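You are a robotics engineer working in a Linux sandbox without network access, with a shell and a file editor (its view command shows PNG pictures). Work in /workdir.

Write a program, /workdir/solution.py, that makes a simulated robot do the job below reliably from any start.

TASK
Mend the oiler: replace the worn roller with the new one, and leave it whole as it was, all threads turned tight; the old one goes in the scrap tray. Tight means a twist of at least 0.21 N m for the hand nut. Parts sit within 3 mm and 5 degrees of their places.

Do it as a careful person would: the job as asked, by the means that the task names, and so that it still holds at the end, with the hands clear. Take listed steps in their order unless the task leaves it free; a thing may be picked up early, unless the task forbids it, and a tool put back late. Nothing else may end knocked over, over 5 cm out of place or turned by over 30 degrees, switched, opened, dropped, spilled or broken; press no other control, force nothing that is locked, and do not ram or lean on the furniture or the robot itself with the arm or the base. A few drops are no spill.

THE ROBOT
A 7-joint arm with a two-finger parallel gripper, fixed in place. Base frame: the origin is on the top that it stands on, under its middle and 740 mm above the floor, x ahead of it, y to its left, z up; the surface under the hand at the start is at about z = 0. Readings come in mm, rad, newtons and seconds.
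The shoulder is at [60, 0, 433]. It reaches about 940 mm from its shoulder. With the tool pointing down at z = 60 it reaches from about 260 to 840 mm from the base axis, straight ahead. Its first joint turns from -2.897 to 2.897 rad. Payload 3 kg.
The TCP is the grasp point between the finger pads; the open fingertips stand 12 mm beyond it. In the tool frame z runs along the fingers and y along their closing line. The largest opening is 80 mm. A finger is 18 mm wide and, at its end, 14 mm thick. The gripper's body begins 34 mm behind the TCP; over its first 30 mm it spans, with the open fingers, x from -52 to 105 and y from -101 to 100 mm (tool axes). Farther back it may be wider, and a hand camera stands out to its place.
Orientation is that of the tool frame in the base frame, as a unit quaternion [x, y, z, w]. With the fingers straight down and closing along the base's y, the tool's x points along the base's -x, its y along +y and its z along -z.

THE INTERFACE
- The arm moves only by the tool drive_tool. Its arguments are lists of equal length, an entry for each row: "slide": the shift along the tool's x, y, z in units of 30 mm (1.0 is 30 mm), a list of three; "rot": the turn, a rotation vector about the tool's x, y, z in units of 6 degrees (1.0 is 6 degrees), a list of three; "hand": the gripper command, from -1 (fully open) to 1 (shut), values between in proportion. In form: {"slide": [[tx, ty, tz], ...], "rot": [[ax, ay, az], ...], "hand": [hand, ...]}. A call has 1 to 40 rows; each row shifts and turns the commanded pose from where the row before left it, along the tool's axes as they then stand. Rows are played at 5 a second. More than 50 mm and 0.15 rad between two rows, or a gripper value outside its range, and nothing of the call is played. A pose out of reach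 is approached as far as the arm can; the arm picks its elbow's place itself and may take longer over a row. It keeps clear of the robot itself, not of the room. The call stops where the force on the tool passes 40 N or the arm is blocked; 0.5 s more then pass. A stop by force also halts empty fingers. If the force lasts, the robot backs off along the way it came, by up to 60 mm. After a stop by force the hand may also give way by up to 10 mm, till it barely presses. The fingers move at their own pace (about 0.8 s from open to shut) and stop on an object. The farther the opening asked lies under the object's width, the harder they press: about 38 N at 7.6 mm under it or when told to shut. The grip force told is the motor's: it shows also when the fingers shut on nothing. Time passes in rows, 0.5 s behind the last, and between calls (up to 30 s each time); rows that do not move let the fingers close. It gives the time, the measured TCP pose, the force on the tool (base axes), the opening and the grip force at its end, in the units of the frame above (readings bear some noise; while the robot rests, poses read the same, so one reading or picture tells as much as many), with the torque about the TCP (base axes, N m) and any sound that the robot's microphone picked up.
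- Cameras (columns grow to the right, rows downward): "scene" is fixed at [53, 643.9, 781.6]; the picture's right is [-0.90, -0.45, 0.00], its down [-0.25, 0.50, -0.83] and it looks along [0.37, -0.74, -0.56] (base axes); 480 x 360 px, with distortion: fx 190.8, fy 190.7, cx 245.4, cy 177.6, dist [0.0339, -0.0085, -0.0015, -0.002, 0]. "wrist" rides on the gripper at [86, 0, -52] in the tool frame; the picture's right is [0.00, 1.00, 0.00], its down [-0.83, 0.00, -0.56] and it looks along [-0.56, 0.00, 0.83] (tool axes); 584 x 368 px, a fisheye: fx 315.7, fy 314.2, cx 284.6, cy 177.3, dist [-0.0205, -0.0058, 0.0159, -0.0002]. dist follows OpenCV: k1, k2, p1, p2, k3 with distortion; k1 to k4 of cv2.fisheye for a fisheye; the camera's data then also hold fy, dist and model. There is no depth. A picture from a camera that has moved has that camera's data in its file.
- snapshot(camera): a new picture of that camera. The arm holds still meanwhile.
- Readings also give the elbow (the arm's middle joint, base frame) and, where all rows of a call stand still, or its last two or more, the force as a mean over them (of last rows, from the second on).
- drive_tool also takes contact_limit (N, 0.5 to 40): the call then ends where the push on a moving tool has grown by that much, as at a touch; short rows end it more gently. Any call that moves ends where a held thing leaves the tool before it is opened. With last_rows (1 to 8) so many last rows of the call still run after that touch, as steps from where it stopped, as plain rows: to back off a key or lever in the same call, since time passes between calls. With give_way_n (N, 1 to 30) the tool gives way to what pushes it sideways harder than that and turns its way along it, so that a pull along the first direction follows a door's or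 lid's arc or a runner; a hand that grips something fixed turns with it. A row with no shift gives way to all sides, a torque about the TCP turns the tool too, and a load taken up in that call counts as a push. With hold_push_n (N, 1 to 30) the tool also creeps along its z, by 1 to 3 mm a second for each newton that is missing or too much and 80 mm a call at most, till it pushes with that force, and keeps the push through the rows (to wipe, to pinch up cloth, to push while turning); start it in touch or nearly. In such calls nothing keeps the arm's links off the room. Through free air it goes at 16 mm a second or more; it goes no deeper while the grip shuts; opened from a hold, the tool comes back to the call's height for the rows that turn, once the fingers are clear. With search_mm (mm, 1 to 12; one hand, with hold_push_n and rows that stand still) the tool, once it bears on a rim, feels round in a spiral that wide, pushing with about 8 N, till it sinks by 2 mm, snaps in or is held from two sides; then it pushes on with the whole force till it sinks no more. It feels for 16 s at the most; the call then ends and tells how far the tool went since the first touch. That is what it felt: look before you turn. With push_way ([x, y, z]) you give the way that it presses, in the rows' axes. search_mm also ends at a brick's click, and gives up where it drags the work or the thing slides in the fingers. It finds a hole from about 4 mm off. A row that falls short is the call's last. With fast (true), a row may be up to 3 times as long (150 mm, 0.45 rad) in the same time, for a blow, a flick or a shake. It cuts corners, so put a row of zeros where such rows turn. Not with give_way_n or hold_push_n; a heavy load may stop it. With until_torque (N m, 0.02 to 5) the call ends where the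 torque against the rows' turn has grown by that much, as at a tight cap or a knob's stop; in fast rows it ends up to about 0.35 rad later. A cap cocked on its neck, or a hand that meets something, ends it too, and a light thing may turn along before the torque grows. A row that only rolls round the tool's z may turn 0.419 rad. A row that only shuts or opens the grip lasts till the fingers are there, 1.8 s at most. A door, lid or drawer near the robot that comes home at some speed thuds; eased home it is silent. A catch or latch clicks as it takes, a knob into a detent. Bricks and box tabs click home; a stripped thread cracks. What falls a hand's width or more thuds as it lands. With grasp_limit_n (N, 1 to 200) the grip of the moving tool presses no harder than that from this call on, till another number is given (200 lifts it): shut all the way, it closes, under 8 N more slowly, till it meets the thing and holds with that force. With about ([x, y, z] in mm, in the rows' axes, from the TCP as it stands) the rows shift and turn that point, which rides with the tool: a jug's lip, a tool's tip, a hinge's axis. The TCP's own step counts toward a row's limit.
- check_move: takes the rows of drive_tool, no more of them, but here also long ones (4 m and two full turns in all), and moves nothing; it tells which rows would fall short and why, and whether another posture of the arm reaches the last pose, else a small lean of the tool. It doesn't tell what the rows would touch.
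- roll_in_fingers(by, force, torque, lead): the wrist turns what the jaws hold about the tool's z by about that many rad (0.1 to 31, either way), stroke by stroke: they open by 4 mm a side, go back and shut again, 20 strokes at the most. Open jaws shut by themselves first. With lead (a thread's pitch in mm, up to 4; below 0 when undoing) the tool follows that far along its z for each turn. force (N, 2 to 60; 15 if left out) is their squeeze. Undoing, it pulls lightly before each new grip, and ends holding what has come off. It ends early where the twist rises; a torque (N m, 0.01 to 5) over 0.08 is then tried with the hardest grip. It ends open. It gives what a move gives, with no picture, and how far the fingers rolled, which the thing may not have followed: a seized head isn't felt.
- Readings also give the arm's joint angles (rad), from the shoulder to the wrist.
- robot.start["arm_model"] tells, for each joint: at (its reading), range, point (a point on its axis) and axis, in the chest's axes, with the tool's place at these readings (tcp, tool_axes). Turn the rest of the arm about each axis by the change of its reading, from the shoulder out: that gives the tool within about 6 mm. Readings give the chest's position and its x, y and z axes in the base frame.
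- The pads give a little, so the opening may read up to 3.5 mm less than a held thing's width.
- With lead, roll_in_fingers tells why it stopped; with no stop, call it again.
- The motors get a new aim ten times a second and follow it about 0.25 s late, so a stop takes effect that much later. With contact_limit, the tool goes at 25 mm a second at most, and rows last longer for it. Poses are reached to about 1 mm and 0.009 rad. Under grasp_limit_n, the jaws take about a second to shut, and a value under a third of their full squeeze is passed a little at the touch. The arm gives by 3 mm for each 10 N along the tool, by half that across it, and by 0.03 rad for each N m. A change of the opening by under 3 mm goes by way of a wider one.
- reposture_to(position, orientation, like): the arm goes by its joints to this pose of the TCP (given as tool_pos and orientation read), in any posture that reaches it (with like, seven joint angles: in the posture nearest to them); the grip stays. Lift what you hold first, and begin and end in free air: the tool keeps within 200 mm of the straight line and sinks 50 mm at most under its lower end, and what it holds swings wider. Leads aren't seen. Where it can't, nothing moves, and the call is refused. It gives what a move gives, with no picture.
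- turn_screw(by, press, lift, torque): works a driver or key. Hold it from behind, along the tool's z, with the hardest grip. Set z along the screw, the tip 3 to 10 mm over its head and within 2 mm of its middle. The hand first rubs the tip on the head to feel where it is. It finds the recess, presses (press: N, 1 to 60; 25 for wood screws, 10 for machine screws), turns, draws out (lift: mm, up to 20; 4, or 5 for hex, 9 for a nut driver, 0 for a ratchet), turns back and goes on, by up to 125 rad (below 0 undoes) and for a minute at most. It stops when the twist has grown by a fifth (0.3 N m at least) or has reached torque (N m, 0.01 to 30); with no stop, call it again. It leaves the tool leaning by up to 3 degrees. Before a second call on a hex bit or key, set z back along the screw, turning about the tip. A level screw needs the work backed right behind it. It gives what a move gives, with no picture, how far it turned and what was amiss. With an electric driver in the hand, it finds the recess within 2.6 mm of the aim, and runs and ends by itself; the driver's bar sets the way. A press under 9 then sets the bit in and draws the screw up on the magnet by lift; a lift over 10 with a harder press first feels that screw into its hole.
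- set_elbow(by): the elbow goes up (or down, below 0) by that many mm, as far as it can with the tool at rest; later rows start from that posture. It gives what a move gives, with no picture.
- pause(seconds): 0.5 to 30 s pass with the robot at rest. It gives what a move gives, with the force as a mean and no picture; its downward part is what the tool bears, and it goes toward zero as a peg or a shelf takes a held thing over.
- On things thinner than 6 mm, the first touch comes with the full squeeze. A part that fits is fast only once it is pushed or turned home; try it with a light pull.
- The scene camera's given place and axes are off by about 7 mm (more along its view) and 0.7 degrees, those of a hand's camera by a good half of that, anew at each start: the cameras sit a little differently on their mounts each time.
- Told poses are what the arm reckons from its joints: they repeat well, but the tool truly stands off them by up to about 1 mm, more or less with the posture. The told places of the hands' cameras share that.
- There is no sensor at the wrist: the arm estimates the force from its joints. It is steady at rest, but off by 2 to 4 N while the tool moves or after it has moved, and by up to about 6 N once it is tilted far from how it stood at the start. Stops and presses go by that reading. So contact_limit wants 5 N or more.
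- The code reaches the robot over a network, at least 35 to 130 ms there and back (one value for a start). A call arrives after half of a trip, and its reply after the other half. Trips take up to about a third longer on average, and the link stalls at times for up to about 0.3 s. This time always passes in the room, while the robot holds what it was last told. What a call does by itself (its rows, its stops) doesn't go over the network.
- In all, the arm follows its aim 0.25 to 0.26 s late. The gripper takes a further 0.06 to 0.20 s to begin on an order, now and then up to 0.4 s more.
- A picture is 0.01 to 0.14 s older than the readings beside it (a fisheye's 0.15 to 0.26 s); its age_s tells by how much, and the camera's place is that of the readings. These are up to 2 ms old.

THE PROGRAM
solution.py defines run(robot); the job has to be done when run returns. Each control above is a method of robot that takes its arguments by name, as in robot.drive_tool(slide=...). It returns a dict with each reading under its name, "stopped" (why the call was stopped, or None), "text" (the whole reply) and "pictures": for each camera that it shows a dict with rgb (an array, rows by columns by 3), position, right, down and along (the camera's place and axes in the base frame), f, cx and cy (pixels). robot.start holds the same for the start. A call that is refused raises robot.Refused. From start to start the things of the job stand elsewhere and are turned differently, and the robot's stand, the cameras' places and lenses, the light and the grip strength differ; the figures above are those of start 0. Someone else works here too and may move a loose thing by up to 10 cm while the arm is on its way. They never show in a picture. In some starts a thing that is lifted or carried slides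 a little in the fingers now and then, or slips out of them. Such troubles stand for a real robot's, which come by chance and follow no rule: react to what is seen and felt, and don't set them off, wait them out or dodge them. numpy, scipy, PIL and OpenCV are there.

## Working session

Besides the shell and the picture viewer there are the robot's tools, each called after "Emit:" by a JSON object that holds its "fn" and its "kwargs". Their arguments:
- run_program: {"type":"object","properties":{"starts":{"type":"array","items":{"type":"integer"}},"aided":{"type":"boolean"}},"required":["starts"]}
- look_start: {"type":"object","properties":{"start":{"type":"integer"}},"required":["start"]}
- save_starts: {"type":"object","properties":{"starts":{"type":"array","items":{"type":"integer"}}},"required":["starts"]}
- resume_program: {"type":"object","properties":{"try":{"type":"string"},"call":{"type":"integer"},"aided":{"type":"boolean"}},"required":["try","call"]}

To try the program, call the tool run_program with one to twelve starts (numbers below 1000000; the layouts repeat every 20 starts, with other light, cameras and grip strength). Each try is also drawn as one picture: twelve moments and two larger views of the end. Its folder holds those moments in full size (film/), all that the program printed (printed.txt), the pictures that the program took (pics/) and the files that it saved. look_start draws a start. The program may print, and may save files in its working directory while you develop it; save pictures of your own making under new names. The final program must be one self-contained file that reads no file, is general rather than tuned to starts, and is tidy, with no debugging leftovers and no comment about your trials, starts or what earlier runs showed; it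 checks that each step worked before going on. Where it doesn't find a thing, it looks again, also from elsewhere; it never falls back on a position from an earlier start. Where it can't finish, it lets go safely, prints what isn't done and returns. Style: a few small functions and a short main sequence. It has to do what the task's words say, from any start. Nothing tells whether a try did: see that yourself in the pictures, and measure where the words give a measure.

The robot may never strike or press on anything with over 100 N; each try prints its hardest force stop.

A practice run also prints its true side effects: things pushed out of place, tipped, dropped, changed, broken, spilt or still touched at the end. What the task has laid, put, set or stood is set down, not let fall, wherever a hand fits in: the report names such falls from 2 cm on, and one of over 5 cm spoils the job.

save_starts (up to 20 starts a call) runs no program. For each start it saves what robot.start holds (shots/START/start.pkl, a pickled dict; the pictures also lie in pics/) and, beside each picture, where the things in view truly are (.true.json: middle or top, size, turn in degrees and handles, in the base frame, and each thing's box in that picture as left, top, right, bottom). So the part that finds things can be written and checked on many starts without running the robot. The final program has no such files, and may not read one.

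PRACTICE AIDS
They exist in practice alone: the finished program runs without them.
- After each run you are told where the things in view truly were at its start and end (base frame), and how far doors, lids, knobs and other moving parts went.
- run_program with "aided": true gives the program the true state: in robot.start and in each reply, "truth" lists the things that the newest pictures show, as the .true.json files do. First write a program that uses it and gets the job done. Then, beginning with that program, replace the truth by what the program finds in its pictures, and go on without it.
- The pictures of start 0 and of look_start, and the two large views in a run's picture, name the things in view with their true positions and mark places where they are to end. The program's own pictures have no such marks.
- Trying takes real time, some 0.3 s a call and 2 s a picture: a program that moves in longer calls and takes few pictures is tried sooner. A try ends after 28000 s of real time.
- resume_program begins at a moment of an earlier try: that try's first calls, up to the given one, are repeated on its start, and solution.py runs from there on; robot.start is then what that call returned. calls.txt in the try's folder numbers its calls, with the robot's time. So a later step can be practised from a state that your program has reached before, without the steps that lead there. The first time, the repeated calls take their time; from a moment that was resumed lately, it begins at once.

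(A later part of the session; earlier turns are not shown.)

```bash
cd /workdir && wc -l src/* && cat src/a_base.py && cat src/b_view.py
```

```text
  180 src/a_base.py
  165 src/b_view.py
  137 src/c_arm.py
  317 src/d_site.py
  470 src/e_job.py
 1269 total
"""Mend the strip oiler: swap its worn roller for the new one and build it up again.

Lengths are in mm and angles in degrees, unless a name says otherwise. A pose is a 4 x 4 matrix.
"""
from collections import namedtuple
from contextlib import suppress
from functools import cached_property
from itertools import chain, combinations, product

import cv2
import numpy as np
from numpy.linalg import inv, norm
from scipy.ndimage import maximum_filter1d
from scipy.optimize import least_squares
from scipy.spatial.transform import Rotation


class Mishap(Exception):
    """A step did not work."""


# ---------------------------------------------------------------- geometry

def pose(x=0, y=0, z=0, yaw=0, pitch=0, roll=0):
    T = np.eye(4)
    T[:3, :3] = Rotation.from_euler("ZYX", [yaw, pitch, roll], degrees=True).as_matrix()
    T[:3, 3] = x, y, z
    return T


def nudge(step):
    """The pose (or poses) for a shift and a rotation vector, six numbers in all."""
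    T = np.tile(np.eye(4), step.shape[:-1] + (1, 1))
    T[..., :3, :3] = Rotation.from_rotvec(np.radians(step[..., 3:])).as_matrix()
    T[..., :3, 3] = step[..., :3]
    return T


def step_between(A, B):
    """The shift and rotation vector that lead from pose A to pose B, in the axes of A."""
    D = inv(A) @ B
    return np.r_[D[:3, 3], np.degrees(Rotation.from_matrix(D[:3, :3]).as_rotvec())]


def raised(T, height):
    return pose(z=height) @ T


def apply(T, points):
    return points @ T[..., :3, :3].swapaxes(-1, -2) + T[..., None, :3, 3]


def bearing(vector):
    return np.degrees(np.arctan2(vector[1], vector[0]))


def footing(T):
    """The level pose on the bench under a thing, however it has tumbled."""
    return pose(*T[:2, 3], yaw=bearing(T[:, 0]) if abs(T[2, 0]) < 0.9 else bearing(T[:, 1]) - 90)


def tilt(T):
    return np.degrees(np.arccos(np.clip(T[2, 2], -1, 1)))


def withdrawn(T, height):
    """A hand pose drawn up by a height, in the plane between its fingers."""
    way = AXES[2] - T[2, 1] * T[:3, 1]
    return pose(*height * way / way[2]) @ T


def hand_pose(x=0, y=0, z=0, heading=0, lean=0, roll=0):
    """Fingers down, the camera behind them as seen along the heading; a lean lifts the camera."""
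    return pose(x, y, z, heading) @ pose(roll=roll) @ pose(pitch=180 + lean)


# ---------------------------------------------------------------- shapes

AXES = np.eye(3)
Solid = namedtuple("Solid", "centre half axis")


def box(xs, ys, zs, axis=None):
    """A box; with an axis, the cylinder that fills it. One number stands for a centred width."""
    spans = np.array([(-s / 2, s / 2) if np.isscalar(s) else sorted(s) for s in (xs, ys, zs)])
    return Solid(spans.mean(1), np.diff(spans)[:, 0] / 2, axis)


def shifted(shape, by):
    return [solid._replace(centre=solid.centre + by) for solid in shape]


def cloud(shape, spacing):
    """Points that fill a shape."""
    points = []
    for centre, half, axis in shape:
        ticks = [np.linspace(-1, 1, int(np.ceil(2 * h / spacing)) + 1) for h in half]
        unit = np.stack(np.meshgrid(*ticks), -1).reshape(-1, 3)
        if axis is not None:
            across = np.arange(3) != axis
            unit[:, across] /= np.maximum(1, norm(unit[:, across], axis=1, keepdims=True))
        points.append(centre + unit * half)
    return np.vstack(points)


def contour(solid, eye, spacing):
    """Points on a solid's edges and on its outline as seen from the eye, with their tangents."""
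    centre, half, k = solid

    def line(middle, k):
        ticks = np.linspace(-1, 1, max(3, int(2 * half[k] / spacing)) + 2)[1:-1, None]
        return np.c_[middle + ticks * half[k] * AXES[k], np.tile(AXES[k], (len(ticks), 1))]

    def spoke(angle):
        return np.outer(np.cos(angle), AXES[k - 2]) + np.outer(np.sin(angle), AXES[k - 1])

    if k is None:
        return np.vstack([line(centre + half * (a * AXES[k - 1] + b * AXES[k - 2]), k)
                          for k, a, b in product(range(3), (-1, 1), (-1, 1))])
    radius, to_eye = half[k - 1], (eye - centre)[[k - 2, k - 1]]
    angles = np.linspace(0, 2 * np.pi, max(16, int(7 * radius / spacing)), endpoint=False)
    pieces = [np.c_[centre + end * half * AXES[k] + radius * spoke(angles), spoke(angles + np.pi / 2)]
              for end in (-1, 1)]
    if norm(to_eye) > radius:
        sides = np.radians(bearing(to_eye)) + np.arccos(radius / norm(to_eye)) * np.array([-1, 1])
        pieces += [line(middle, k) for middle in centre + radius * spoke(sides)]
    return np.vstack(pieces)


def hidden(points, eye, solid):
    """Which points the solid hides from the eye."""
    centre, half, k = solid
    normals, depths = np.vstack([AXES, -AXES]), np.r_[half, half]
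    if k is not None:
        angles = np.arange(32) * np.pi / 16
        facets = np.outer(np.cos(angles), AXES[k - 2]) + np.outer(np.sin(angles), AXES[k - 1])
        normals, depths = np.vstack([normals, facets]), np.r_[depths, np.full(32, half[k - 1])]
    rate = (eye - points) @ normals.T
    crossing = (depths - 0.25 - (points - centre) @ normals.T) / np.where(rate == 0, 1e-9, rate)
    return np.where(rate < 0, crossing, 0).max(1) < np.where(rate >= 0, crossing, 1).min(1)


def outline(shape, in_camera, around=()):
    """The edge points of a shape that the camera sees past the solids around it, and their tangents."""
    eye = inv(in_camera)[:3, 3]
    edges = np.vstack([contour(solid, eye, max(1, norm(eye - solid.centre) / 70)) for solid in shape])
    for solid in [*shape, *around]:
        edges = edges[~hidden(edges[:, :3], eye, solid)]
    return edges[:, :3], edges[:, 3:]


SIDES = (-1, 1)
FRAME = ([box(235.6, 83.3, (0, 9))]
         + [box((70.5 * s, 89.8 * s), 51.2, (9, 101)) for s in SIDES]
         + [box((56 * s, 70.5 * s), (15 * t, 25.6 * t), (9, 101)) for s in SIDES for t in SIDES]
         + [box((76.6 * s, 83.4 * s), 6.8, (101, 126), 2) for s in SIDES])
ROLLER = [box(104.6, 39.4, 39.4, 0)] + [box((57.8 * s, 69.8 * s), 25.1, 43.4) for s in SIDES]
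BAR = ([box(183.8, 44, (-35.4, -23.2)), box(29.4, 29.4, (-12, 10.4), 2), box(31.6, 31.6, (10.4, 12.4), 2)]
       + [box((75.4 * s, 84.6 * s), 9.2, (-23.22, -23.2), 2) for s in SIDES])
NUT = [box(26.3, 26.3, (-5.4, 4.6), 2), box(16, 16, (-10.5, -5.4), 2), box(8.7, 8.7, (4.58, 4.6), 2)]
TRAY = ([box(190, 120, (0, 4))] + [box(190, (57 * s, 60 * s), (4, 35)) for s in SIDES]
        + [box((92 * s, 95 * s), 120, (4, 35)) for s in SIDES])
PALM = [box(44, 202, (-34, -50)), box(64, 206, (-50, -105)), box((-53, 0), 44, (-43, -80)),
        box((25, 90), 30, (-65, -95))]
CAMERA, CAMERA_SEAT = [box(44, 42, (-28, 0))], pose(86, 0, -52, pitch=-34)
WRIST, FOREARM = [box(130, 130, (-105, -330), 2)], [box(136, (-65, 135), 136, 1)]


def hand_cloud(gap, spacing):
    return np.vstack([cloud(PALM + fingers(gap), spacing), apply(CAMERA_SEAT, cloud(CAMERA, spacing))])


def within(shape, points):
    """Whether any of the points lies inside a shape made of boxes."""
    return any((abs(points - centre) < half).all(1).any() for centre, half, _ in shape)


def fingers(gap):
    return [box(width, (s * (gap / 2 + inner), s * (gap / 2 + outer)), span) for s in SIDES
            for width, inner, outer, span in ((21, -1, 16, (-10, 13)), (24, 4, 29, (-45, -8)))]


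# ---------------------------------------------------------------- seeing

def bench_hue(warm, yellow):
    """The bench's colour: the commonest of the wooden hues, with the warmer ones counting for more."""
    counts, *edges = np.histogram2d(warm.ravel(), yellow.ravel(), (45, 55), ((-0.05, 0.4), (0.1, 0.65)))
    counts = cv2.GaussianBlur(counts, (0, 0), 1.5) * np.exp(12 * np.minimum(edges[0][1:, None], 0.28))
    return [ticks[k:k + 2].mean() for ticks, k in zip(edges, np.unravel_index(counts.argmax(), counts.shape))]


class View:
    """One picture of the hand camera. Colours are judged against that of the bench."""

    def __init__(self, picture, gap, tool):
        self.lens, self.gap, self.tool = picture, gap, tool
        self.told = pose(*picture["position"])
        axes = np.array([picture[name] for name in ("right", "down", "along")]).T
        self.told[:3, :3] = Rotation.from_matrix(axes).as_matrix()
        self.smooth = cv2.GaussianBlur(picture["rgb"].astype(np.float32), (0, 0), 0.9)
        self.tone = np.log(self.smooth + 45)
        self.mount(np.eye(4))

    def mount(self, correction):
        """Take the camera to sit off its told place by this much."""
        self.camera = self.told @ correction
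        self.blind = self.silhouette(fingers(self.gap), self.tool, 3)

    def pixels(self, points):
        """Where points, given in the camera's axes, lie in the picture."""
        lens = self.lens
        off_axis = np.hypot(points[..., 0], points[..., 1]) + 1e-9
        angle = np.minimum(np.arctan2(off_axis, points[..., 2]), 1.4)
        scale = angle * np.polyval([*lens["dist"][::-1], 1], angle ** 2) / off_axis
        return points[..., :2] * scale[..., None] * [lens["f"], lens["fy"]] + [lens["cx"], lens["cy"]]

    def on_level(self, pixels, height):
        """Where the rays through these pixels meet a level plane."""
        lens = self.lens
        matrix = np.array([[lens["f"], 0, lens["cx"]], [0, lens["fy"], lens["cy"]], [0, 0, 1]])
        flat = cv2.fisheye.undistortPoints(pixels.reshape(-1, 1, 2).astype(float), matrix, np.array(lens["dist"]))
        rays = np.c_[flat[:, 0], np.ones(len(flat))] @ self.camera[:3, :3].T
        drop = (height - self.camera[2, 3]) / np.minimum(rays[:, 2:], -1e-3)
        return self.camera[:2, 3] + rays[:, :2] * drop

    def lookup(self, image, pixels, *layer):
        """The image's values at these pixels, and which of the pixels are in plain sight."""
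        exact = np.rint(pixels).astype(int)
        inside = np.clip(exact, 2, np.array(image.shape[1::-1]) - 3)
        index = inside[..., 1], inside[..., 0]
        return image[index + layer], (exact == inside).all(-1) & ~self.blind[index]

    def silhouette(self, shape, place, margin):
        mask = np.zeros(self.tone.shape[:2], np.uint8)
        for solid in shape:
            pixels = self.pixels(apply(inv(self.camera) @ place, cloud([solid], solid.half.max() / 2)))
            cv2.fillConvexPoly(mask, cv2.convexHull(np.rint(pixels).astype(np.int32)), 1)
        return cv2.dilate(mask, np.ones((2 * margin + 1,) * 2, np.uint8)) > 0

    @cached_property
    def colours(self):
        red, green, blue = np.log(cv2.GaussianBlur(self.smooth, (0, 0), 0.8) + 4).transpose(2, 0, 1)
        warm, yellow = red - green, green - blue
        usual_warm, usual_yellow = bench_hue(warm, yellow)
        warm, yellow = warm - usual_warm, yellow - usual_yellow
        light = green - np.median(np.r_[green[np.hypot(warm, yellow) < 0.07], 4.8])
        bleached = (warm < -0.07) & (warm > -0.36) & (yellow > -0.6)
        return {"wood": (warm > -0.07) & (warm < 0.13) & (yellow > -0.12) & (yellow < 0.2) & (light > -0.9),
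                "red": (warm > 0.25) & (yellow < 0.2), "blue": yellow < -0.65,
                "cream": bleached & (light > -0.25), "metal": (bleached & (light > -0.8)) | (yellow > 0.25),
                "brown": (light < -0.6) & (warm > -0.15) & (warm < 0.2) & (yellow > -0.3) & (yellow < 0.2)}

    def patches(self, colour, height):
        """Each patch of a colour, taken to lie at this height: its pose, length, width and share of bench around."""
        mask = cv2.morphologyEx(np.uint8(self.colours[colour] & ~self.blind), cv2.MORPH_OPEN, np.ones((3, 3)))
        for rim in cv2.findContours(mask, cv2.RETR_EXTERNAL, cv2.CHAIN_APPROX_NONE)[0]:
            if len(rim) > 14:
                rim = rim[:, 0]
                (x, y), sides, yaw = cv2.minAreaRect(np.float32(self.on_level(rim, height)))
                outward = rim - rim.mean(0)
                wood, seen = self.lookup(self.colours["wood"] | self.colours["red"],
                                         rim + 8 * outward / norm(outward, axis=1)[:, None])
                yield (pose(x, y, height, yaw + 90 * (sides[1] > sides[0])), max(sides), min(sides),
                       (wood & seen).sum() / (seen.sum() + 1))

    def project_edges(self, in_camera, points, tangents):
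        pixels = self.pixels(apply(in_camera, points))
        normals = (self.pixels(apply(in_camera, points + 0.1 * tangents)) - pixels)[..., ::-1] * [1, -1]
        return pixels, normals / (norm(normals, axis=-1, keepdims=True) + 1e-9)

    @cached_property
    def edge_distance(self):
        """For each pixel and each of eight directions, how far off the nearest such edge is."""
        tone = cv2.GaussianBlur(self.tone - 0.6 * self.tone.mean(2, keepdims=True), (0, 0), 0.9)
        dx, dy = (cv2.Sobel(tone, cv2.CV_32F, *order) / 8 for order in ((1, 0), (0, 1)))
        angle = np.arctan2(2 * (dx * dy).sum(2), (dx * dx - dy * dy).sum(2)) / 2
        strength = 1e4 * np.sqrt((dx * dx + dy * dy).sum(2))
        edges = cv2.Canny(*((strength * f(angle)).astype(np.int16) for f in (np.cos, np.sin)),
                          110, 180, L2gradient=True) > 0
        return np.dstack([cv2.distanceTransform(
            np.uint8(~(edges & (np.cos(2 * (angle - k * np.pi / 8)) > 0.75))), cv2.DIST_L2, 3) for k in range(8)])

    def support(self, in_camera, points, tangents, tolerance):
        """The share of an outline that lies on edges of the picture, for one pose or many."""
        pixels, normals = self.project_edges(in_camera, points, tangents)
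        direction = np.rint(np.arctan2(normals[..., 1], normals[..., 0]) * 8 / np.pi).astype(int) % 8
        distance, seen = self.lookup(self.edge_distance, pixels, direction)
        hits = np.exp(-0.5 * (distance / tolerance) ** 2) * seen
        return hits.sum(-1) / (seen.sum(-1) + 0.1 * (~seen).sum(-1) + 1)

    def match_edges(self, in_camera, shape, around, reach):
        """For the shape's edge points: the picture's nearest edge, its normal, and a weight."""
        points, tangents = outline(shape, in_camera, around)
        pixels, normals = self.project_edges(in_camera, points, tangents)
        seen = self.lookup(self.blind, pixels)[1]
        points, pixels, normals = points[seen], pixels[seen], normals[seen]
        if not seen.any():
            return points, pixels, normals, np.zeros(0)
        offsets = np.arange(-reach - 1.5, reach + 1.6, 0.5)
        scan = pixels[:, None] + offsets[:, None] * normals[:, None]
        beside = normals[:, None, ::-1] * [1, -1]
        tone = sum(cv2.remap(self.tone, np.float32(scan + k * beside), None, cv2.INTER_LINEAR,
                             borderMode=cv2.BORDER_REPLICATE) for k in (-1.5, 0, 1.5)) / 3
        change = tone[:, 2:] - tone[:, :-2]
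        change = norm(change - 0.6 * change.mean(2, keepdims=True), axis=2)
        before, here, after, offsets = change[:, :-2], change[:, 1:-1], change[:, 2:], offsets[2:-2]
        peaks = here * (here >= before) * (here >= after)
        best = (np.minimum(peaks, 0.12) * np.exp(-(offsets / reach) ** 2)).argmax(1)
        index = np.arange(len(points)), best
        finer = (before - after)[index] / np.minimum((before - 2 * here + after)[index], -1e-9)
        found = pixels + (offsets[best] + 0.25 * np.clip(finer, -1, 1))[:, None] * normals
        return points, found, normals, np.clip((peaks[index] - 0.014) / 0.04, 0, 1)


def align(views, shape, in_camera, spread, reaches, around=(), start=0):
    """The numbers, each likely within its spread, for which in_camera(view, numbers) fits the edges."""
    numbers = start / spread
    for reach in reaches:
        matches = [view.match_edges(in_camera(view, numbers * spread), shape, around, reach) for view in views]

        def misfit(numbers):
            gaps = np.concatenate([
                weights * ((view.pixels(apply(in_camera(view, numbers * spread), points)) - found) * normals).sum(1)
                for view, (points, found, normals, weights) in zip(views, matches)])
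            return np.r_[np.sign(gaps) * np.sqrt(np.log1p((4 * gaps / reach) ** 2)) * reach / 6, numbers]

        numbers = least_squares(misfit, numbers, max_nfev=12).x
    return numbers * spread


def locate(view, shape, guess, spread, around=()):
    """The pose near the guess that best fits the picture, and the share of its outline that is found."""
    spread, random = np.array(spread, float), np.random.default_rng(0)
    start = inv(view.camera) @ guess
    points, tangents = outline(shape, start, around)
    sparse = slice(None, None, len(points) // 250 + 1)
    blur = 150 * spread[:3].max() / norm(start[:3, 3])
    best = np.zeros((1, 6))
    for scale in (1, 0.5, 0.25, 0.12, 0.06):
        trials = np.r_[best, random.choice(best, 900) + scale * random.normal(size=(900, 6))]
        scores = view.support(start @ nudge(trials * spread), points[sparse], tangents[sparse], max(1.5, blur * scale))
        best = trials[np.argsort(0.004 * (trials ** 2).sum(1) - scores)[:25]]
    start = start @ nudge(best[0] * spread)
    found = start @ nudge(align([view], shape, lambda _, step: start @ nudge(step), spread, (5, 3, 2, 2), around))
    return view.camera @ found, view.support(found, *outline(shape, found, around), 2)
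```

```bash
cd /workdir && cat src/c_arm.py && cat src/d_site.py
```

```text
# ---------------------------------------------------------------- moving

SHOULDER = np.array([60, 0, 0])
SHOULDER_HEIGHT, WRIST_BEHIND, WRIST_ASIDE = 433, 207, 88
FOLDED, STRETCHED = 180, 708


def wrist(T):
    """Where the wrist's joint lies for a hand pose: behind the hand and aside, toward the shoulder."""
    way = inv(T)[:3] @ np.r_[SHOULDER[:2], SHOULDER_HEIGHT, 1]
    return T @ pose(z=-WRIST_BEHIND, yaw=bearing(way)) @ pose(WRIST_ASIDE)


def stretch(T):
    return norm(wrist(T)[:3, 3] - SHOULDER - [0, 0, SHOULDER_HEIGHT])


def within_reach(T):
    """The pose, drawn in or out if it lies too far from the robot or too near."""
    outward = pose(yaw=bearing(T[:3, 3] - SHOULDER))[:2, 0]
    for _ in range(300):
        distance = stretch(T)
        if FOLDED <= distance <= STRETCHED:
            break
        T = pose(*outward * np.sign(FOLDED - distance)) @ T
    return T


def polar(T):
    """Radius, azimuth, height and wrist twist of a hand pose, and what is left of its turn."""
    x, y, z = T[:3, 3] - SHOULDER
    azimuth, heading = bearing((x, y)), bearing(T[:3, 1]) - 90
    twist = (azimuth - heading + 225) % 360 - 225
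    return np.array([np.hypot(x, y), azimuth, z, twist]), pose(yaw=-heading) @ pose(*-T[:3, 3]) @ T


def path(A, B, step, turn=8):
    """Poses from A to B that go round the robot and keep the wrist within its range."""
    (a, slant_a), (b, slant_b) = polar(A), polar(B)
    change, swing = b - a, step_between(slant_a, slant_b)
    length = norm([change[0], np.radians(change[1]) * max(a[0], b[0]), change[2]])
    count = int(np.ceil(max(1, length / step, (abs(change[1] - change[3]) + norm(swing)) / turn)))
    poses = []
    for share in np.linspace(0, 1, count + 1)[1:]:
        radius, azimuth, z, twist = a + share * change
        poses.append(pose(*SHOULDER, azimuth) @ pose(radius, 0, z, -twist) @ slant_a @ nudge(share * swing))
    return [within_reach(T) for T in poses]


class Arm:
    """The arm and gripper: aim is the commanded pose, tool the measured one."""

    def __init__(self, robot):
        self.robot, self.opening = robot, 80
        self.note(robot.start)
        self.aim = self.tool

    def note(self, reply):
        self.reply, self.gap = reply, reply["finger_gap"]
        self.tool = pose(*reply["tool_pos"])
        self.tool[:3, :3] = Rotation.from_quat(reply["orientation"]).as_matrix()

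    def rows(self, poses):
        """Rows through the poses, rounded as finely as the arm takes them, and the pose where they end."""
        aim, steps = self.aim, np.zeros((len(poses), 6))
        for step, T in zip(steps, poses):
            exact = step_between(aim, T)
            step[:] = np.r_[exact[:3].round(1), np.degrees(np.radians(exact[3:]).round(3))]
            aim = aim @ nudge(step)
        return {"slide": (steps[:, :3] / 30).tolist(), "rot": (steps[:, 3:] / 6).tolist(),
                "hand": [1 - self.opening / 40] * len(poses)}, aim

    def play(self, poses, **options):
        """Go through the poses; tell whether the arm got to the last one."""
        for first in range(0, len(poses), 40):
            rows, aim = self.rows(poses[first:first + 40])
            try:
                self.note(self.robot.drive_tool(**rows, **options))
            except self.robot.Refused as refusal:
                raise Mishap(f"a move was refused ({refusal})") from None
            self.aim = aim
            if self.reply["stopped"] or "out of reach" in self.reply["text"] or "search_mm" in options:
                self.aim = self.tool
                return False
        return True

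    def go(self, *goals, step=45):
        """Move through free air."""
        self.aim = self.aim @ nudge(step_between(self.aim, self.tool) / 2)
        poses = [self.aim]
        for goal in goals:
            poses += path(poses[-1], within_reach(goal), step)
        if not self.play(poses[1:] + poses[-1:]):
            raise Mishap("the arm was stopped on its way")

    def feel(self, goal, limit, step=5):
        """Go to a pose, or straight up by a height, minding contact; tell whether the way was free."""
        goal = raised(self.aim, goal) if np.isscalar(goal) else goal
        far = [T for T in path(self.aim, goal, step, 1) if norm((T - goal)[:3, 3]) > 7]
        return self.play(far + path([self.aim, *far][-1], goal, min(step, 2), 1), contact_limit=limit)

    def grip(self, opening):
        self.opening = min(80, opening)
        self.play([self.aim])

    def roll_left(self, way):
        """How far the wrist can still roll one way: clockwise from above is 1."""
        twist, joint = polar(self.aim)[0][3], np.degrees(self.reply["joint angles"][6])
        return min(90 - joint, 105 - twist) if way > 0 else max(-180 - joint, -195 - twist)

    def spin(self, angle, lead=0):
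        """Roll about the fingers, clockwise from above, advancing by a thread's lead."""
        shares = np.linspace(0, 1, int(abs(angle) / 23) + 2)[1:]
        if not self.play([self.aim @ pose(z=lead * share * angle / 360, yaw=share * angle) for share in shares]):
            raise Mishap("the wrist was stopped in a turn")

    def unwind(self):
        """Work near the base can swing the elbow round or take a joint to its end; undo that high in the air."""
        joints = np.array(self.reply["joint angles"])
        if abs(joints[2]) > 1.5 or abs(joints[:, None] - self.robot.start["arm_model"]["range"]).min() < 0.15:
            self.play(path(self.aim, raised(self.aim, 420 - self.aim[2, 3]), 40))
            azimuth = polar(self.aim)[0][1]
            above = pose(*SHOULDER, azimuth) @ hand_pose(430, 0, 420)
            with suppress(self.robot.Refused):
                self.note(self.robot.reposture_to(position=above[:3, 3].tolist(),
                                                  orientation=Rotation.from_matrix(above[:3, :3]).as_quat().tolist(),
                                                  like=[np.radians(azimuth), 0, 0, 2, 0, 1.1, 0]))
                self.aim = self.tool

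    def can_reach(self, goal):
        if not -205 < polar(goal)[0][3] < 115 or not FOLDED + 3 < stretch(goal) < STRETCHED - 3:
            return False
        above = within_reach(raised(goal, max(0, 200 - goal[2, 3])))
        rows, _ = self.rows(path(self.aim, above, 100, 25) + path(above, goal, 100))
        return "would fall short" not in self.robot.check_move(**rows)


# ---------------------------------------------------------------- the work place

# patch, level: the size of the coloured patch that gives a thing away, and its height over the origin.
# postures: the ways it can lie on the bench, upright first. turns: those that leave it looking the same.
# grips: the first suits the oiler. play: how the thing may shift and turn between the fingers.
# entry: how high over its seat it first meets the posts or studs.
Kind = namedtuple("Kind", "shape colour patch level postures turns width grips play seat entry")
LEAN = 26
SPARE_GRIPS = [hand_pose(x, lean=lean, roll=roll) @ pose(z=-6 - abs(roll) / 9)
               for roll in (0, 12, -12, 22, -22) for lean in (LEAN, 12, 0, -10) for x in (0, -22, 22, -40, 40)
               if abs(lean * roll) < 400]
FELT = Kind(ROLLER, "cream", (104, 40), 0, [pose(z=21)] + [pose(z=19.7, roll=roll) for roll in (72, 84, -84, -72)],
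            (0, 180), 39.7, [hand_pose(-34, 0, 6.5, 0, LEAN)] + SPARE_GRIPS, (4, 0.5, 2, 3, 3, 0.5), pose(z=37), 86)
HAND_NUT = Kind(NUT, "red", (29, 24), 2,
                [pose(z=10.5), pose(z=4.6, roll=180)] + [pose(0, 0, 13.2, yaw, 90) for yaw in range(0, 360, 30)],
                (0, 45, -45, 90, -90, 135, -135, 180), 27.1, [hand_pose(z=5.5, lean=lean) for lean in (0, -25, 44)],
                (2, 0.5, 0.7, 0.5, 2, 0.01), pose(80, 0, 124.5), 12.5)
KINDS = {
    "first nut": HAND_NUT._replace(seat=pose(-80, 0, 124.5)),
    "second nut": HAND_NUT,
    "oil bar": Kind(BAR, "metal", (184, 47), -26, [pose(z=35), pose(z=44, pitch=6), pose(z=44, pitch=-6)],
                    (0, 180), 29.8,
                    [hand_pose(0, 0, 1, 0, LEAN), hand_pose(z=2)], (2, 0.5, 2, 0.5, 3, 3), pose(z=137), 24),
    "pressure roller": FELT._replace(colour="blue", grips=[hand_pose(-5, 0, 6.5, 0, 8)] + SPARE_GRIPS,
                                     seat=pose(z=79), entry=44),
    "worn roller": FELT._replace(colour="brown"),
    "new roller": FELT,
    "scrap tray": Kind(TRAY, "red", (190, 120), 30, [pose()], (0, 180), *[None] * 5),
}
NUTS = ("first nut", "second nut")
CELL, CELLS = 5, 260
LEVELS = (280, 230, 180, 140, 110, 85, 65, 50, 38, 26, 14, 0)


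def facing(T, turns, heading=None):
    """Of a symmetric thing's poses, the one nearest to a heading; by default, one that suits the wrist."""
    heading = bearing(T[:3, 3] - SHOULDER) + 30 if heading is None else heading
    return max((T @ pose(yaw=turn) for turn in turns), key=lambda T: T[:, 0] @ pose(yaw=heading)[:, 0])


def rest(name):
    """The height of a thing's origin when it stands upright on the bench."""
    return KINDS[name].postures[0][2, 3]


def locate_lying(view, name, guess):
    """Locate a thing that lies on the bench much as guessed."""
    axes = abs(inv(guess) @ footing(guess))[:3, :3]
    flat, propped, tumbled = (4, 4, 0.5, 0.2, 0.2, 2), (4, 4, 2, 3, 2, 3), (4, 4, 0.5, 5, 0.2, 6)
    shift, turn = np.split(np.array(flat if tilt(guess) < 2 else propped if tilt(guess) < 15 else tumbled), 2)
    return locate(view, KINDS[name].shape, guess, np.r_[axes @ shift, axes @ turn])


def find_posture(view, name, ground):
    """Of the ways that a thing can lie at a place, the one that fits the picture best, and its support.

    From above, an upturned nut shows all the edges of an upright one and more, so it wins a close call.
    """
    fits = [locate_lying(view, name, ground @ posture) for posture in KINDS[name].postures]
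    return max(fits, key=lambda fit: fit[1] + 0.03 * (fit is fits[0]) + 0.2 * (fit[1] > 0.7 and tilt(fit[0]) > 160))


def widened(heights, margin):
    disc = cv2.getStructuringElement(cv2.MORPH_ELLIPSE, (2 * round(abs(margin) / CELL) + 1,) * 2)
    return (cv2.dilate if margin > 0 else cv2.erode)(heights, disc)


class Site:
    """What is known of the oiler, the loose things and the room around them."""

    def __init__(self, robot):
        self.arm = Arm(robot)
        self.correction = np.eye(4)
        self.oiler = None
        self.relief, self.votes = np.full((CELLS, CELLS), LEVELS[0], np.float32), np.zeros((CELLS, CELLS))
        self.seated = ["worn roller", "pressure roller", "oil bar", "first nut", "second nut"]
        self.loose, self.slack, self.barred = {}, dict.fromkeys(KINDS, 0), []
        self.held, self.in_hand, self.gauged = None, None, False

    def seat(self, name):
        return self.oiler @ KINDS[name].seat

    def holds(self):
        return self.held is not None and self.arm.gap > 8 and self.arm.reply["finger_force"] > 5

    def assembly(self, without=None):
        return sum((shifted(KINDS[name].shape, KINDS[name].seat[:3, 3]) for name in self.seated if name != without),
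                   FRAME)

    def things(self, without=None):
        return [(self.assembly(), self.oiler)] + [(KINDS[name].shape, T) for name, T in self.loose.items()
                                                  if name != without]

    # ---- pictures

    def look(self):
        """Take a picture; if a thing is held, measure how it lies in the hand and blank it out."""
        picture = self.arm.robot.snapshot(camera="wrist")["pictures"]["wrist"]
        view = View(picture, self.arm.gap, self.arm.tool)
        view.mount(self.correction)
        self.camera_in_tool = inv(view.tool) @ view.camera
        if self.held:
            self.gauge(view)
        return view

    def gauge(self, view):
        """A held thing may have slid, or swung about the line between the fingers."""
        if not self.holds():
            raise Mishap("it slipped out of the fingers")
        kind, fits = KINDS[self.held], []
        for swing, widen in [(0, 1), (0, 3)] + [(swing * side, 2) for swing in (10, 22, 35, 50) for side in SIDES]:
            fits.append(locate(view, kind.shape, view.tool @ pose(pitch=swing) @ self.in_hand,
                               widen * np.array(kind.play)))
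            if fits[-1][1] > 0.65:
                break
        place, support = max(fits, key=lambda fit: fit[1] + 0.1 * (fit is fits[0]))
        self.gauged = support > 0.55
        if self.gauged:
            self.in_hand = inv(view.tool) @ place
        view.blind |= view.silhouette(kind.shape, view.tool @ self.in_hand, 4)

    def viewpoint(self, point, heading, lean, distance):
        """The hand pose from which the camera looks straight at a point."""
        camera = hand_pose(heading=heading, lean=lean) @ self.camera_in_tool
        return hand_pose(*(point - camera[:3, 3] - distance * camera[:3, 2]), heading, lean)

    def look_at(self, point, distance, turns=(0,), leans=(LEAN, 10, -5)):
        """Look from the first free viewpoint; turns count from the direction away from the robot."""
        if not self.held:
            self.arm.unwind()
        for further, lean, turn in product((0, 100, 200), leans, turns):
            goal = self.viewpoint(point, bearing(point - SHOULDER) + turn, lean, distance + further)
            if self.headroom(goal, self.hand_points()) > 15 and self.arm.can_reach(goal):
                self.travel(goal)
                break
        return self.look()

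    def spot_oiler(self, view):
        """Two red nuts, as far apart as the studs, with the oiler's outline under them."""
        nuts = [T[:3, 3] for T, length, width, _ in view.patches("red", 127) if 17 < width and length < 42]
        fits = [locate(view, self.assembly(), pose(*(a + b)[:2] / 2, yaw=bearing(a - b)), (5, 5, 5, 0.5, 0.5, 2))
                for a, b in combinations(nuts, 2) if abs(norm(a - b) - 160) < 14]
        T, support = max(fits, key=lambda fit: fit[1], default=(None, 0))
        return facing(pose(*T[:2, 3], yaw=bearing(T[:, 0])), (0, 180)) if support > 0.45 else None

    def spot(self, name, view):
        """Where the picture shows a loose thing, or None; of several, the nearest to its last place."""
        kind = KINDS[name]
        last = self.loose.get(name, self.oiler)[:2, 3]
        others = [T[:2, 3] for other, T in self.loose.items() if other != name and KINDS[other].shape is kind.shape]
        guesses = [footing(T) for T, *size, bench in view.patches(kind.colour, rest(name) + kind.level)
                   if np.allclose(size, kind.patch, rtol=0.22, atol=(5, 10)) and bench > 0.3
                   and all(norm(T[:2, 3] - other) > 15 for other in others)]
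        for guess in sorted(guesses, key=lambda T: norm(T[:2, 3] - last)):
            place, support = find_posture(view, name, facing(guess, kind.turns))
            if support > 0.5:
                return place
        return None

    def search(self, name):
        """Look for a loose thing where it last was, then in widening rounds; then look closely at how it lies."""
        last = self.loose.get(name, self.oiler)[:3, 3] * [1, 1, 0]
        rounds = [last + radius * pose(yaw=yaw)[:3, 0]
                  for radius, yaws in ((170, 90), (400, 45)) for yaw in range(0, 360, yaws)]
        for point, distance, turn in [(last, 260, 0), (last, 400, -80)] + [(point, 380, 0) for point in rounds]:
            place = self.spot(name, self.look_at(point, distance, (turn, 80)))
            if place is not None:
                self.loose[name] = place
                view = self.look_at(place[:3, 3], 110 + KINDS[name].patch[0], (0, 70, -70, 140), (0, LEAN))
                closer, support = find_posture(view, name, footing(place))
                self.loose[name] = closer if support > 0.6 else place
                return
        raise Mishap(f"the {name} was not found")

    # ---- room

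    def cell(self, points):
        index = np.rint((points[..., :2] - self.oiler[:2, 3]) / CELL + CELLS / 2).astype(int).clip(0, CELLS - 1)
        return index[..., 0], index[..., 1]

    def carve(self, views):
        """Map how high unknown things may stand: there is air wherever the bench shows through.

        Bench that most pictures do not show may lie under a roof, and proves nothing.
        """
        ground = self.oiler[:2, 3] + CELL * (np.indices((CELLS, CELLS)).transpose(1, 2, 0) - CELLS / 2)

        def sight(view, level):
            clear = np.any([view.colours["wood"]] + [view.silhouette(*thing, 5) for thing in self.things()], 0)
            points = np.dstack([ground, np.full((CELLS, CELLS), level)])
            return view.lookup(cv2.medianBlur(np.uint8(clear), 3) > 0, view.pixels(apply(inv(view.camera), points)))

        for free, seen in (sight(view, 0) for view in views):
            self.votes += seen * np.where(free, 2, -3)
        for view, level in product(views, LEVELS):
            eye, height = view.camera[:2, 3], view.camera[2, 3]
            behind = eye + (ground - eye) * height / max(1, height - level)
            free = np.all(sight(view, level), 0) & (self.votes[self.cell(behind)] > 0)
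            self.relief[free] = np.minimum(self.relief[free], level)

    def heights(self, margin, without=None):
        """The height of everything on the bench, widened by a margin; one below zero trims the unknown things."""
        known = np.zeros_like(self.relief)
        for shape, place in self.things(without):
            points = apply(place, cloud(shape, 4))
            np.maximum.at(known, self.cell(points), points[:, 2])
        heights = np.maximum(widened(self.relief, margin), widened(known, max(margin, CELL)))
        return np.where(heights > 0, heights + 3, -10)

    def distance_to(self, cells, points):
        return CELL * cv2.distanceTransform(np.uint8(~cells), cv2.DIST_L2, 3)[self.cell(points)]

    def hand_points(self, gap=None):
        """Points on the hand and on what it holds; a thing held near its end, or not made out, may swing."""
        points = [hand_cloud(self.arm.opening if gap is None else gap, 12), cloud(WRIST, 30)]
        if self.held:
            swings = [0] if self.gauged and norm(self.in_hand[:3, 3]) < 48 else range(-40, 41, 20)
            points += [apply(pose(pitch=swing) @ self.in_hand, cloud(KINDS[self.held].shape, 12)) for swing in swings]
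        return np.vstack(points)

    def headroom(self, tools, points, margin=10, without=None):
        """How far the points, riding on each hand pose, stay above what is under them."""
        points = apply(np.array(tools), points)
        return (points[..., 2] - self.heights(margin, without)[self.cell(points)]).min(-1)

    def can_reach(self, goal):
        """Whether the arm gets to a pose with its forearm clear, and has not been stopped on its way there before."""
        return (all(norm(step_between(goal, T)) > 25 for T in self.barred)
                and self.headroom(wrist(goal), cloud(FOREARM, 20), -40) > -8 and self.arm.can_reach(goal))

    def travel(self, goal):
        """Go up, across over everything in the way, and down to the goal. A held thing is carried low."""
        low, high = sorted([self.arm.aim[2, 3], goal[2, 3]])
        start, above = (within_reach(raised(T, high - T[2, 3])) for T in (self.arm.aim, goal))
        route = [start] + path(start, above, 20)
        lifts = maximum_filter1d(12 - self.headroom(route, self.hand_points(), 15), 5)
        if self.held:
            lifts = np.minimum(np.maximum.accumulate(lifts), np.maximum.accumulate(lifts[::-1])[::-1])
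            self.arm.go(*map(raised, route, lifts.clip(low - high)), goal, step=25)
        else:
            self.arm.go(*(raised(T, max(0, *lifts)) for T in (start, above)), goal)


# ---------------------------------------------------------------- the survey

def find_oiler(site):
    """Turn the camera about; failing that, try again from above the bench that was seen."""
    arm = site.arm
    spot = arm.tool[:3, 3]
    for _ in range(3):
        bench = [spot[:2]]
        for turn in (None, 0, 70, -70, -110, 150):
            if turn is not None:
                arm.go(hand_pose(*spot[:2], 430, bearing(spot - SHOULDER) + turn, 10))
            view = site.look()
            site.oiler = site.spot_oiler(view)
            if site.oiler is not None:
                return
            bench += list(view.on_level(np.argwhere(view.colours["wood"])[::100, ::-1], 0))
        middle = np.median(bench, 0) - SHOULDER[:2]
        spot = SHOULDER + np.r_[middle * np.clip(norm(middle), 400, 550) / norm(middle), 0]
    raise Mishap("the oiler was not found")


def calibrate(site, views):
    """Fit the oiler's place and the camera's true seat on the hand to several pictures; tell whether they agree."""
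    shape, spread = site.assembly(), np.array([3, 3, 6, 0.6, 0.6, 0.6, 10, 10, 0.5, 0.05, 0.05, 3])
    corners = cloud(shape[:3], 300)
    sightings = [inv(view.camera) @ locate(view, shape, site.oiler, (12, 12, 8, 1, 1, 2))[0] for view in views]

    def in_camera(view, numbers):
        return inv(view.camera @ nudge(numbers[:6])) @ site.oiler @ nudge(numbers[6:])

    def misfit(numbers):
        return np.r_[np.ravel([view.pixels(apply(in_camera(view, numbers), corners)) - view.pixels(apply(T, corners))
                               for view, T in zip(views, sightings)]) / 4, numbers / spread / 3]

    rough = least_squares(misfit, np.zeros(12), loss="cauchy").x
    numbers = align(views, shape, in_camera, spread, (10, 6, 4, 3, 2, 2), start=rough)
    places = [in_camera(view, numbers) for view in views]
    if np.median([view.support(T, *outline(shape, T), 2) for view, T in zip(views, places)]) < 0.5:
        return False
    site.correction, site.oiler = nudge(numbers[:6]), site.oiler @ nudge(numbers[6:])
    for view in views:
        view.mount(site.correction)
    return True


def circle(site):
    """Pictures of the oiler from all round, far and near."""
    top, radial = raised(site.oiler, 110)[:3, 3], bearing(site.oiler[:3, 3] - SHOULDER)
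    site.arm.go(raised(site.arm.aim, 20))
    for turn, lean, distance in ((-85, 25, 360), (0, 25, 360), (85, 25, 360), (170, 25, 360),
                                 (160, 5, 230), (70, 34, 190), (-10, 0, 220), (-80, 10, 210)):
        goal = site.viewpoint(top, radial + turn, lean, distance)
        if site.arm.can_reach(goal):
            site.arm.go(goal)
            yield site.look()


def survey(site):
    """Find the oiler, the new roller and the tray, and map the free room."""
    for _ in range(3):
        find_oiler(site)
        views = list(circle(site))
        if calibrate(site, views):
            break
    else:
        raise Mishap("the oiler's outline does not fit the pictures")
    for name, view in product(("new roller", "scrap tray"), views):
        if name not in site.loose and (place := site.spot(name, view)) is not None:
            site.loose[name] = place
    site.carve(views)
    for name in {"new roller", "scrap tray"} - set(site.loose):
        site.search(name)
```

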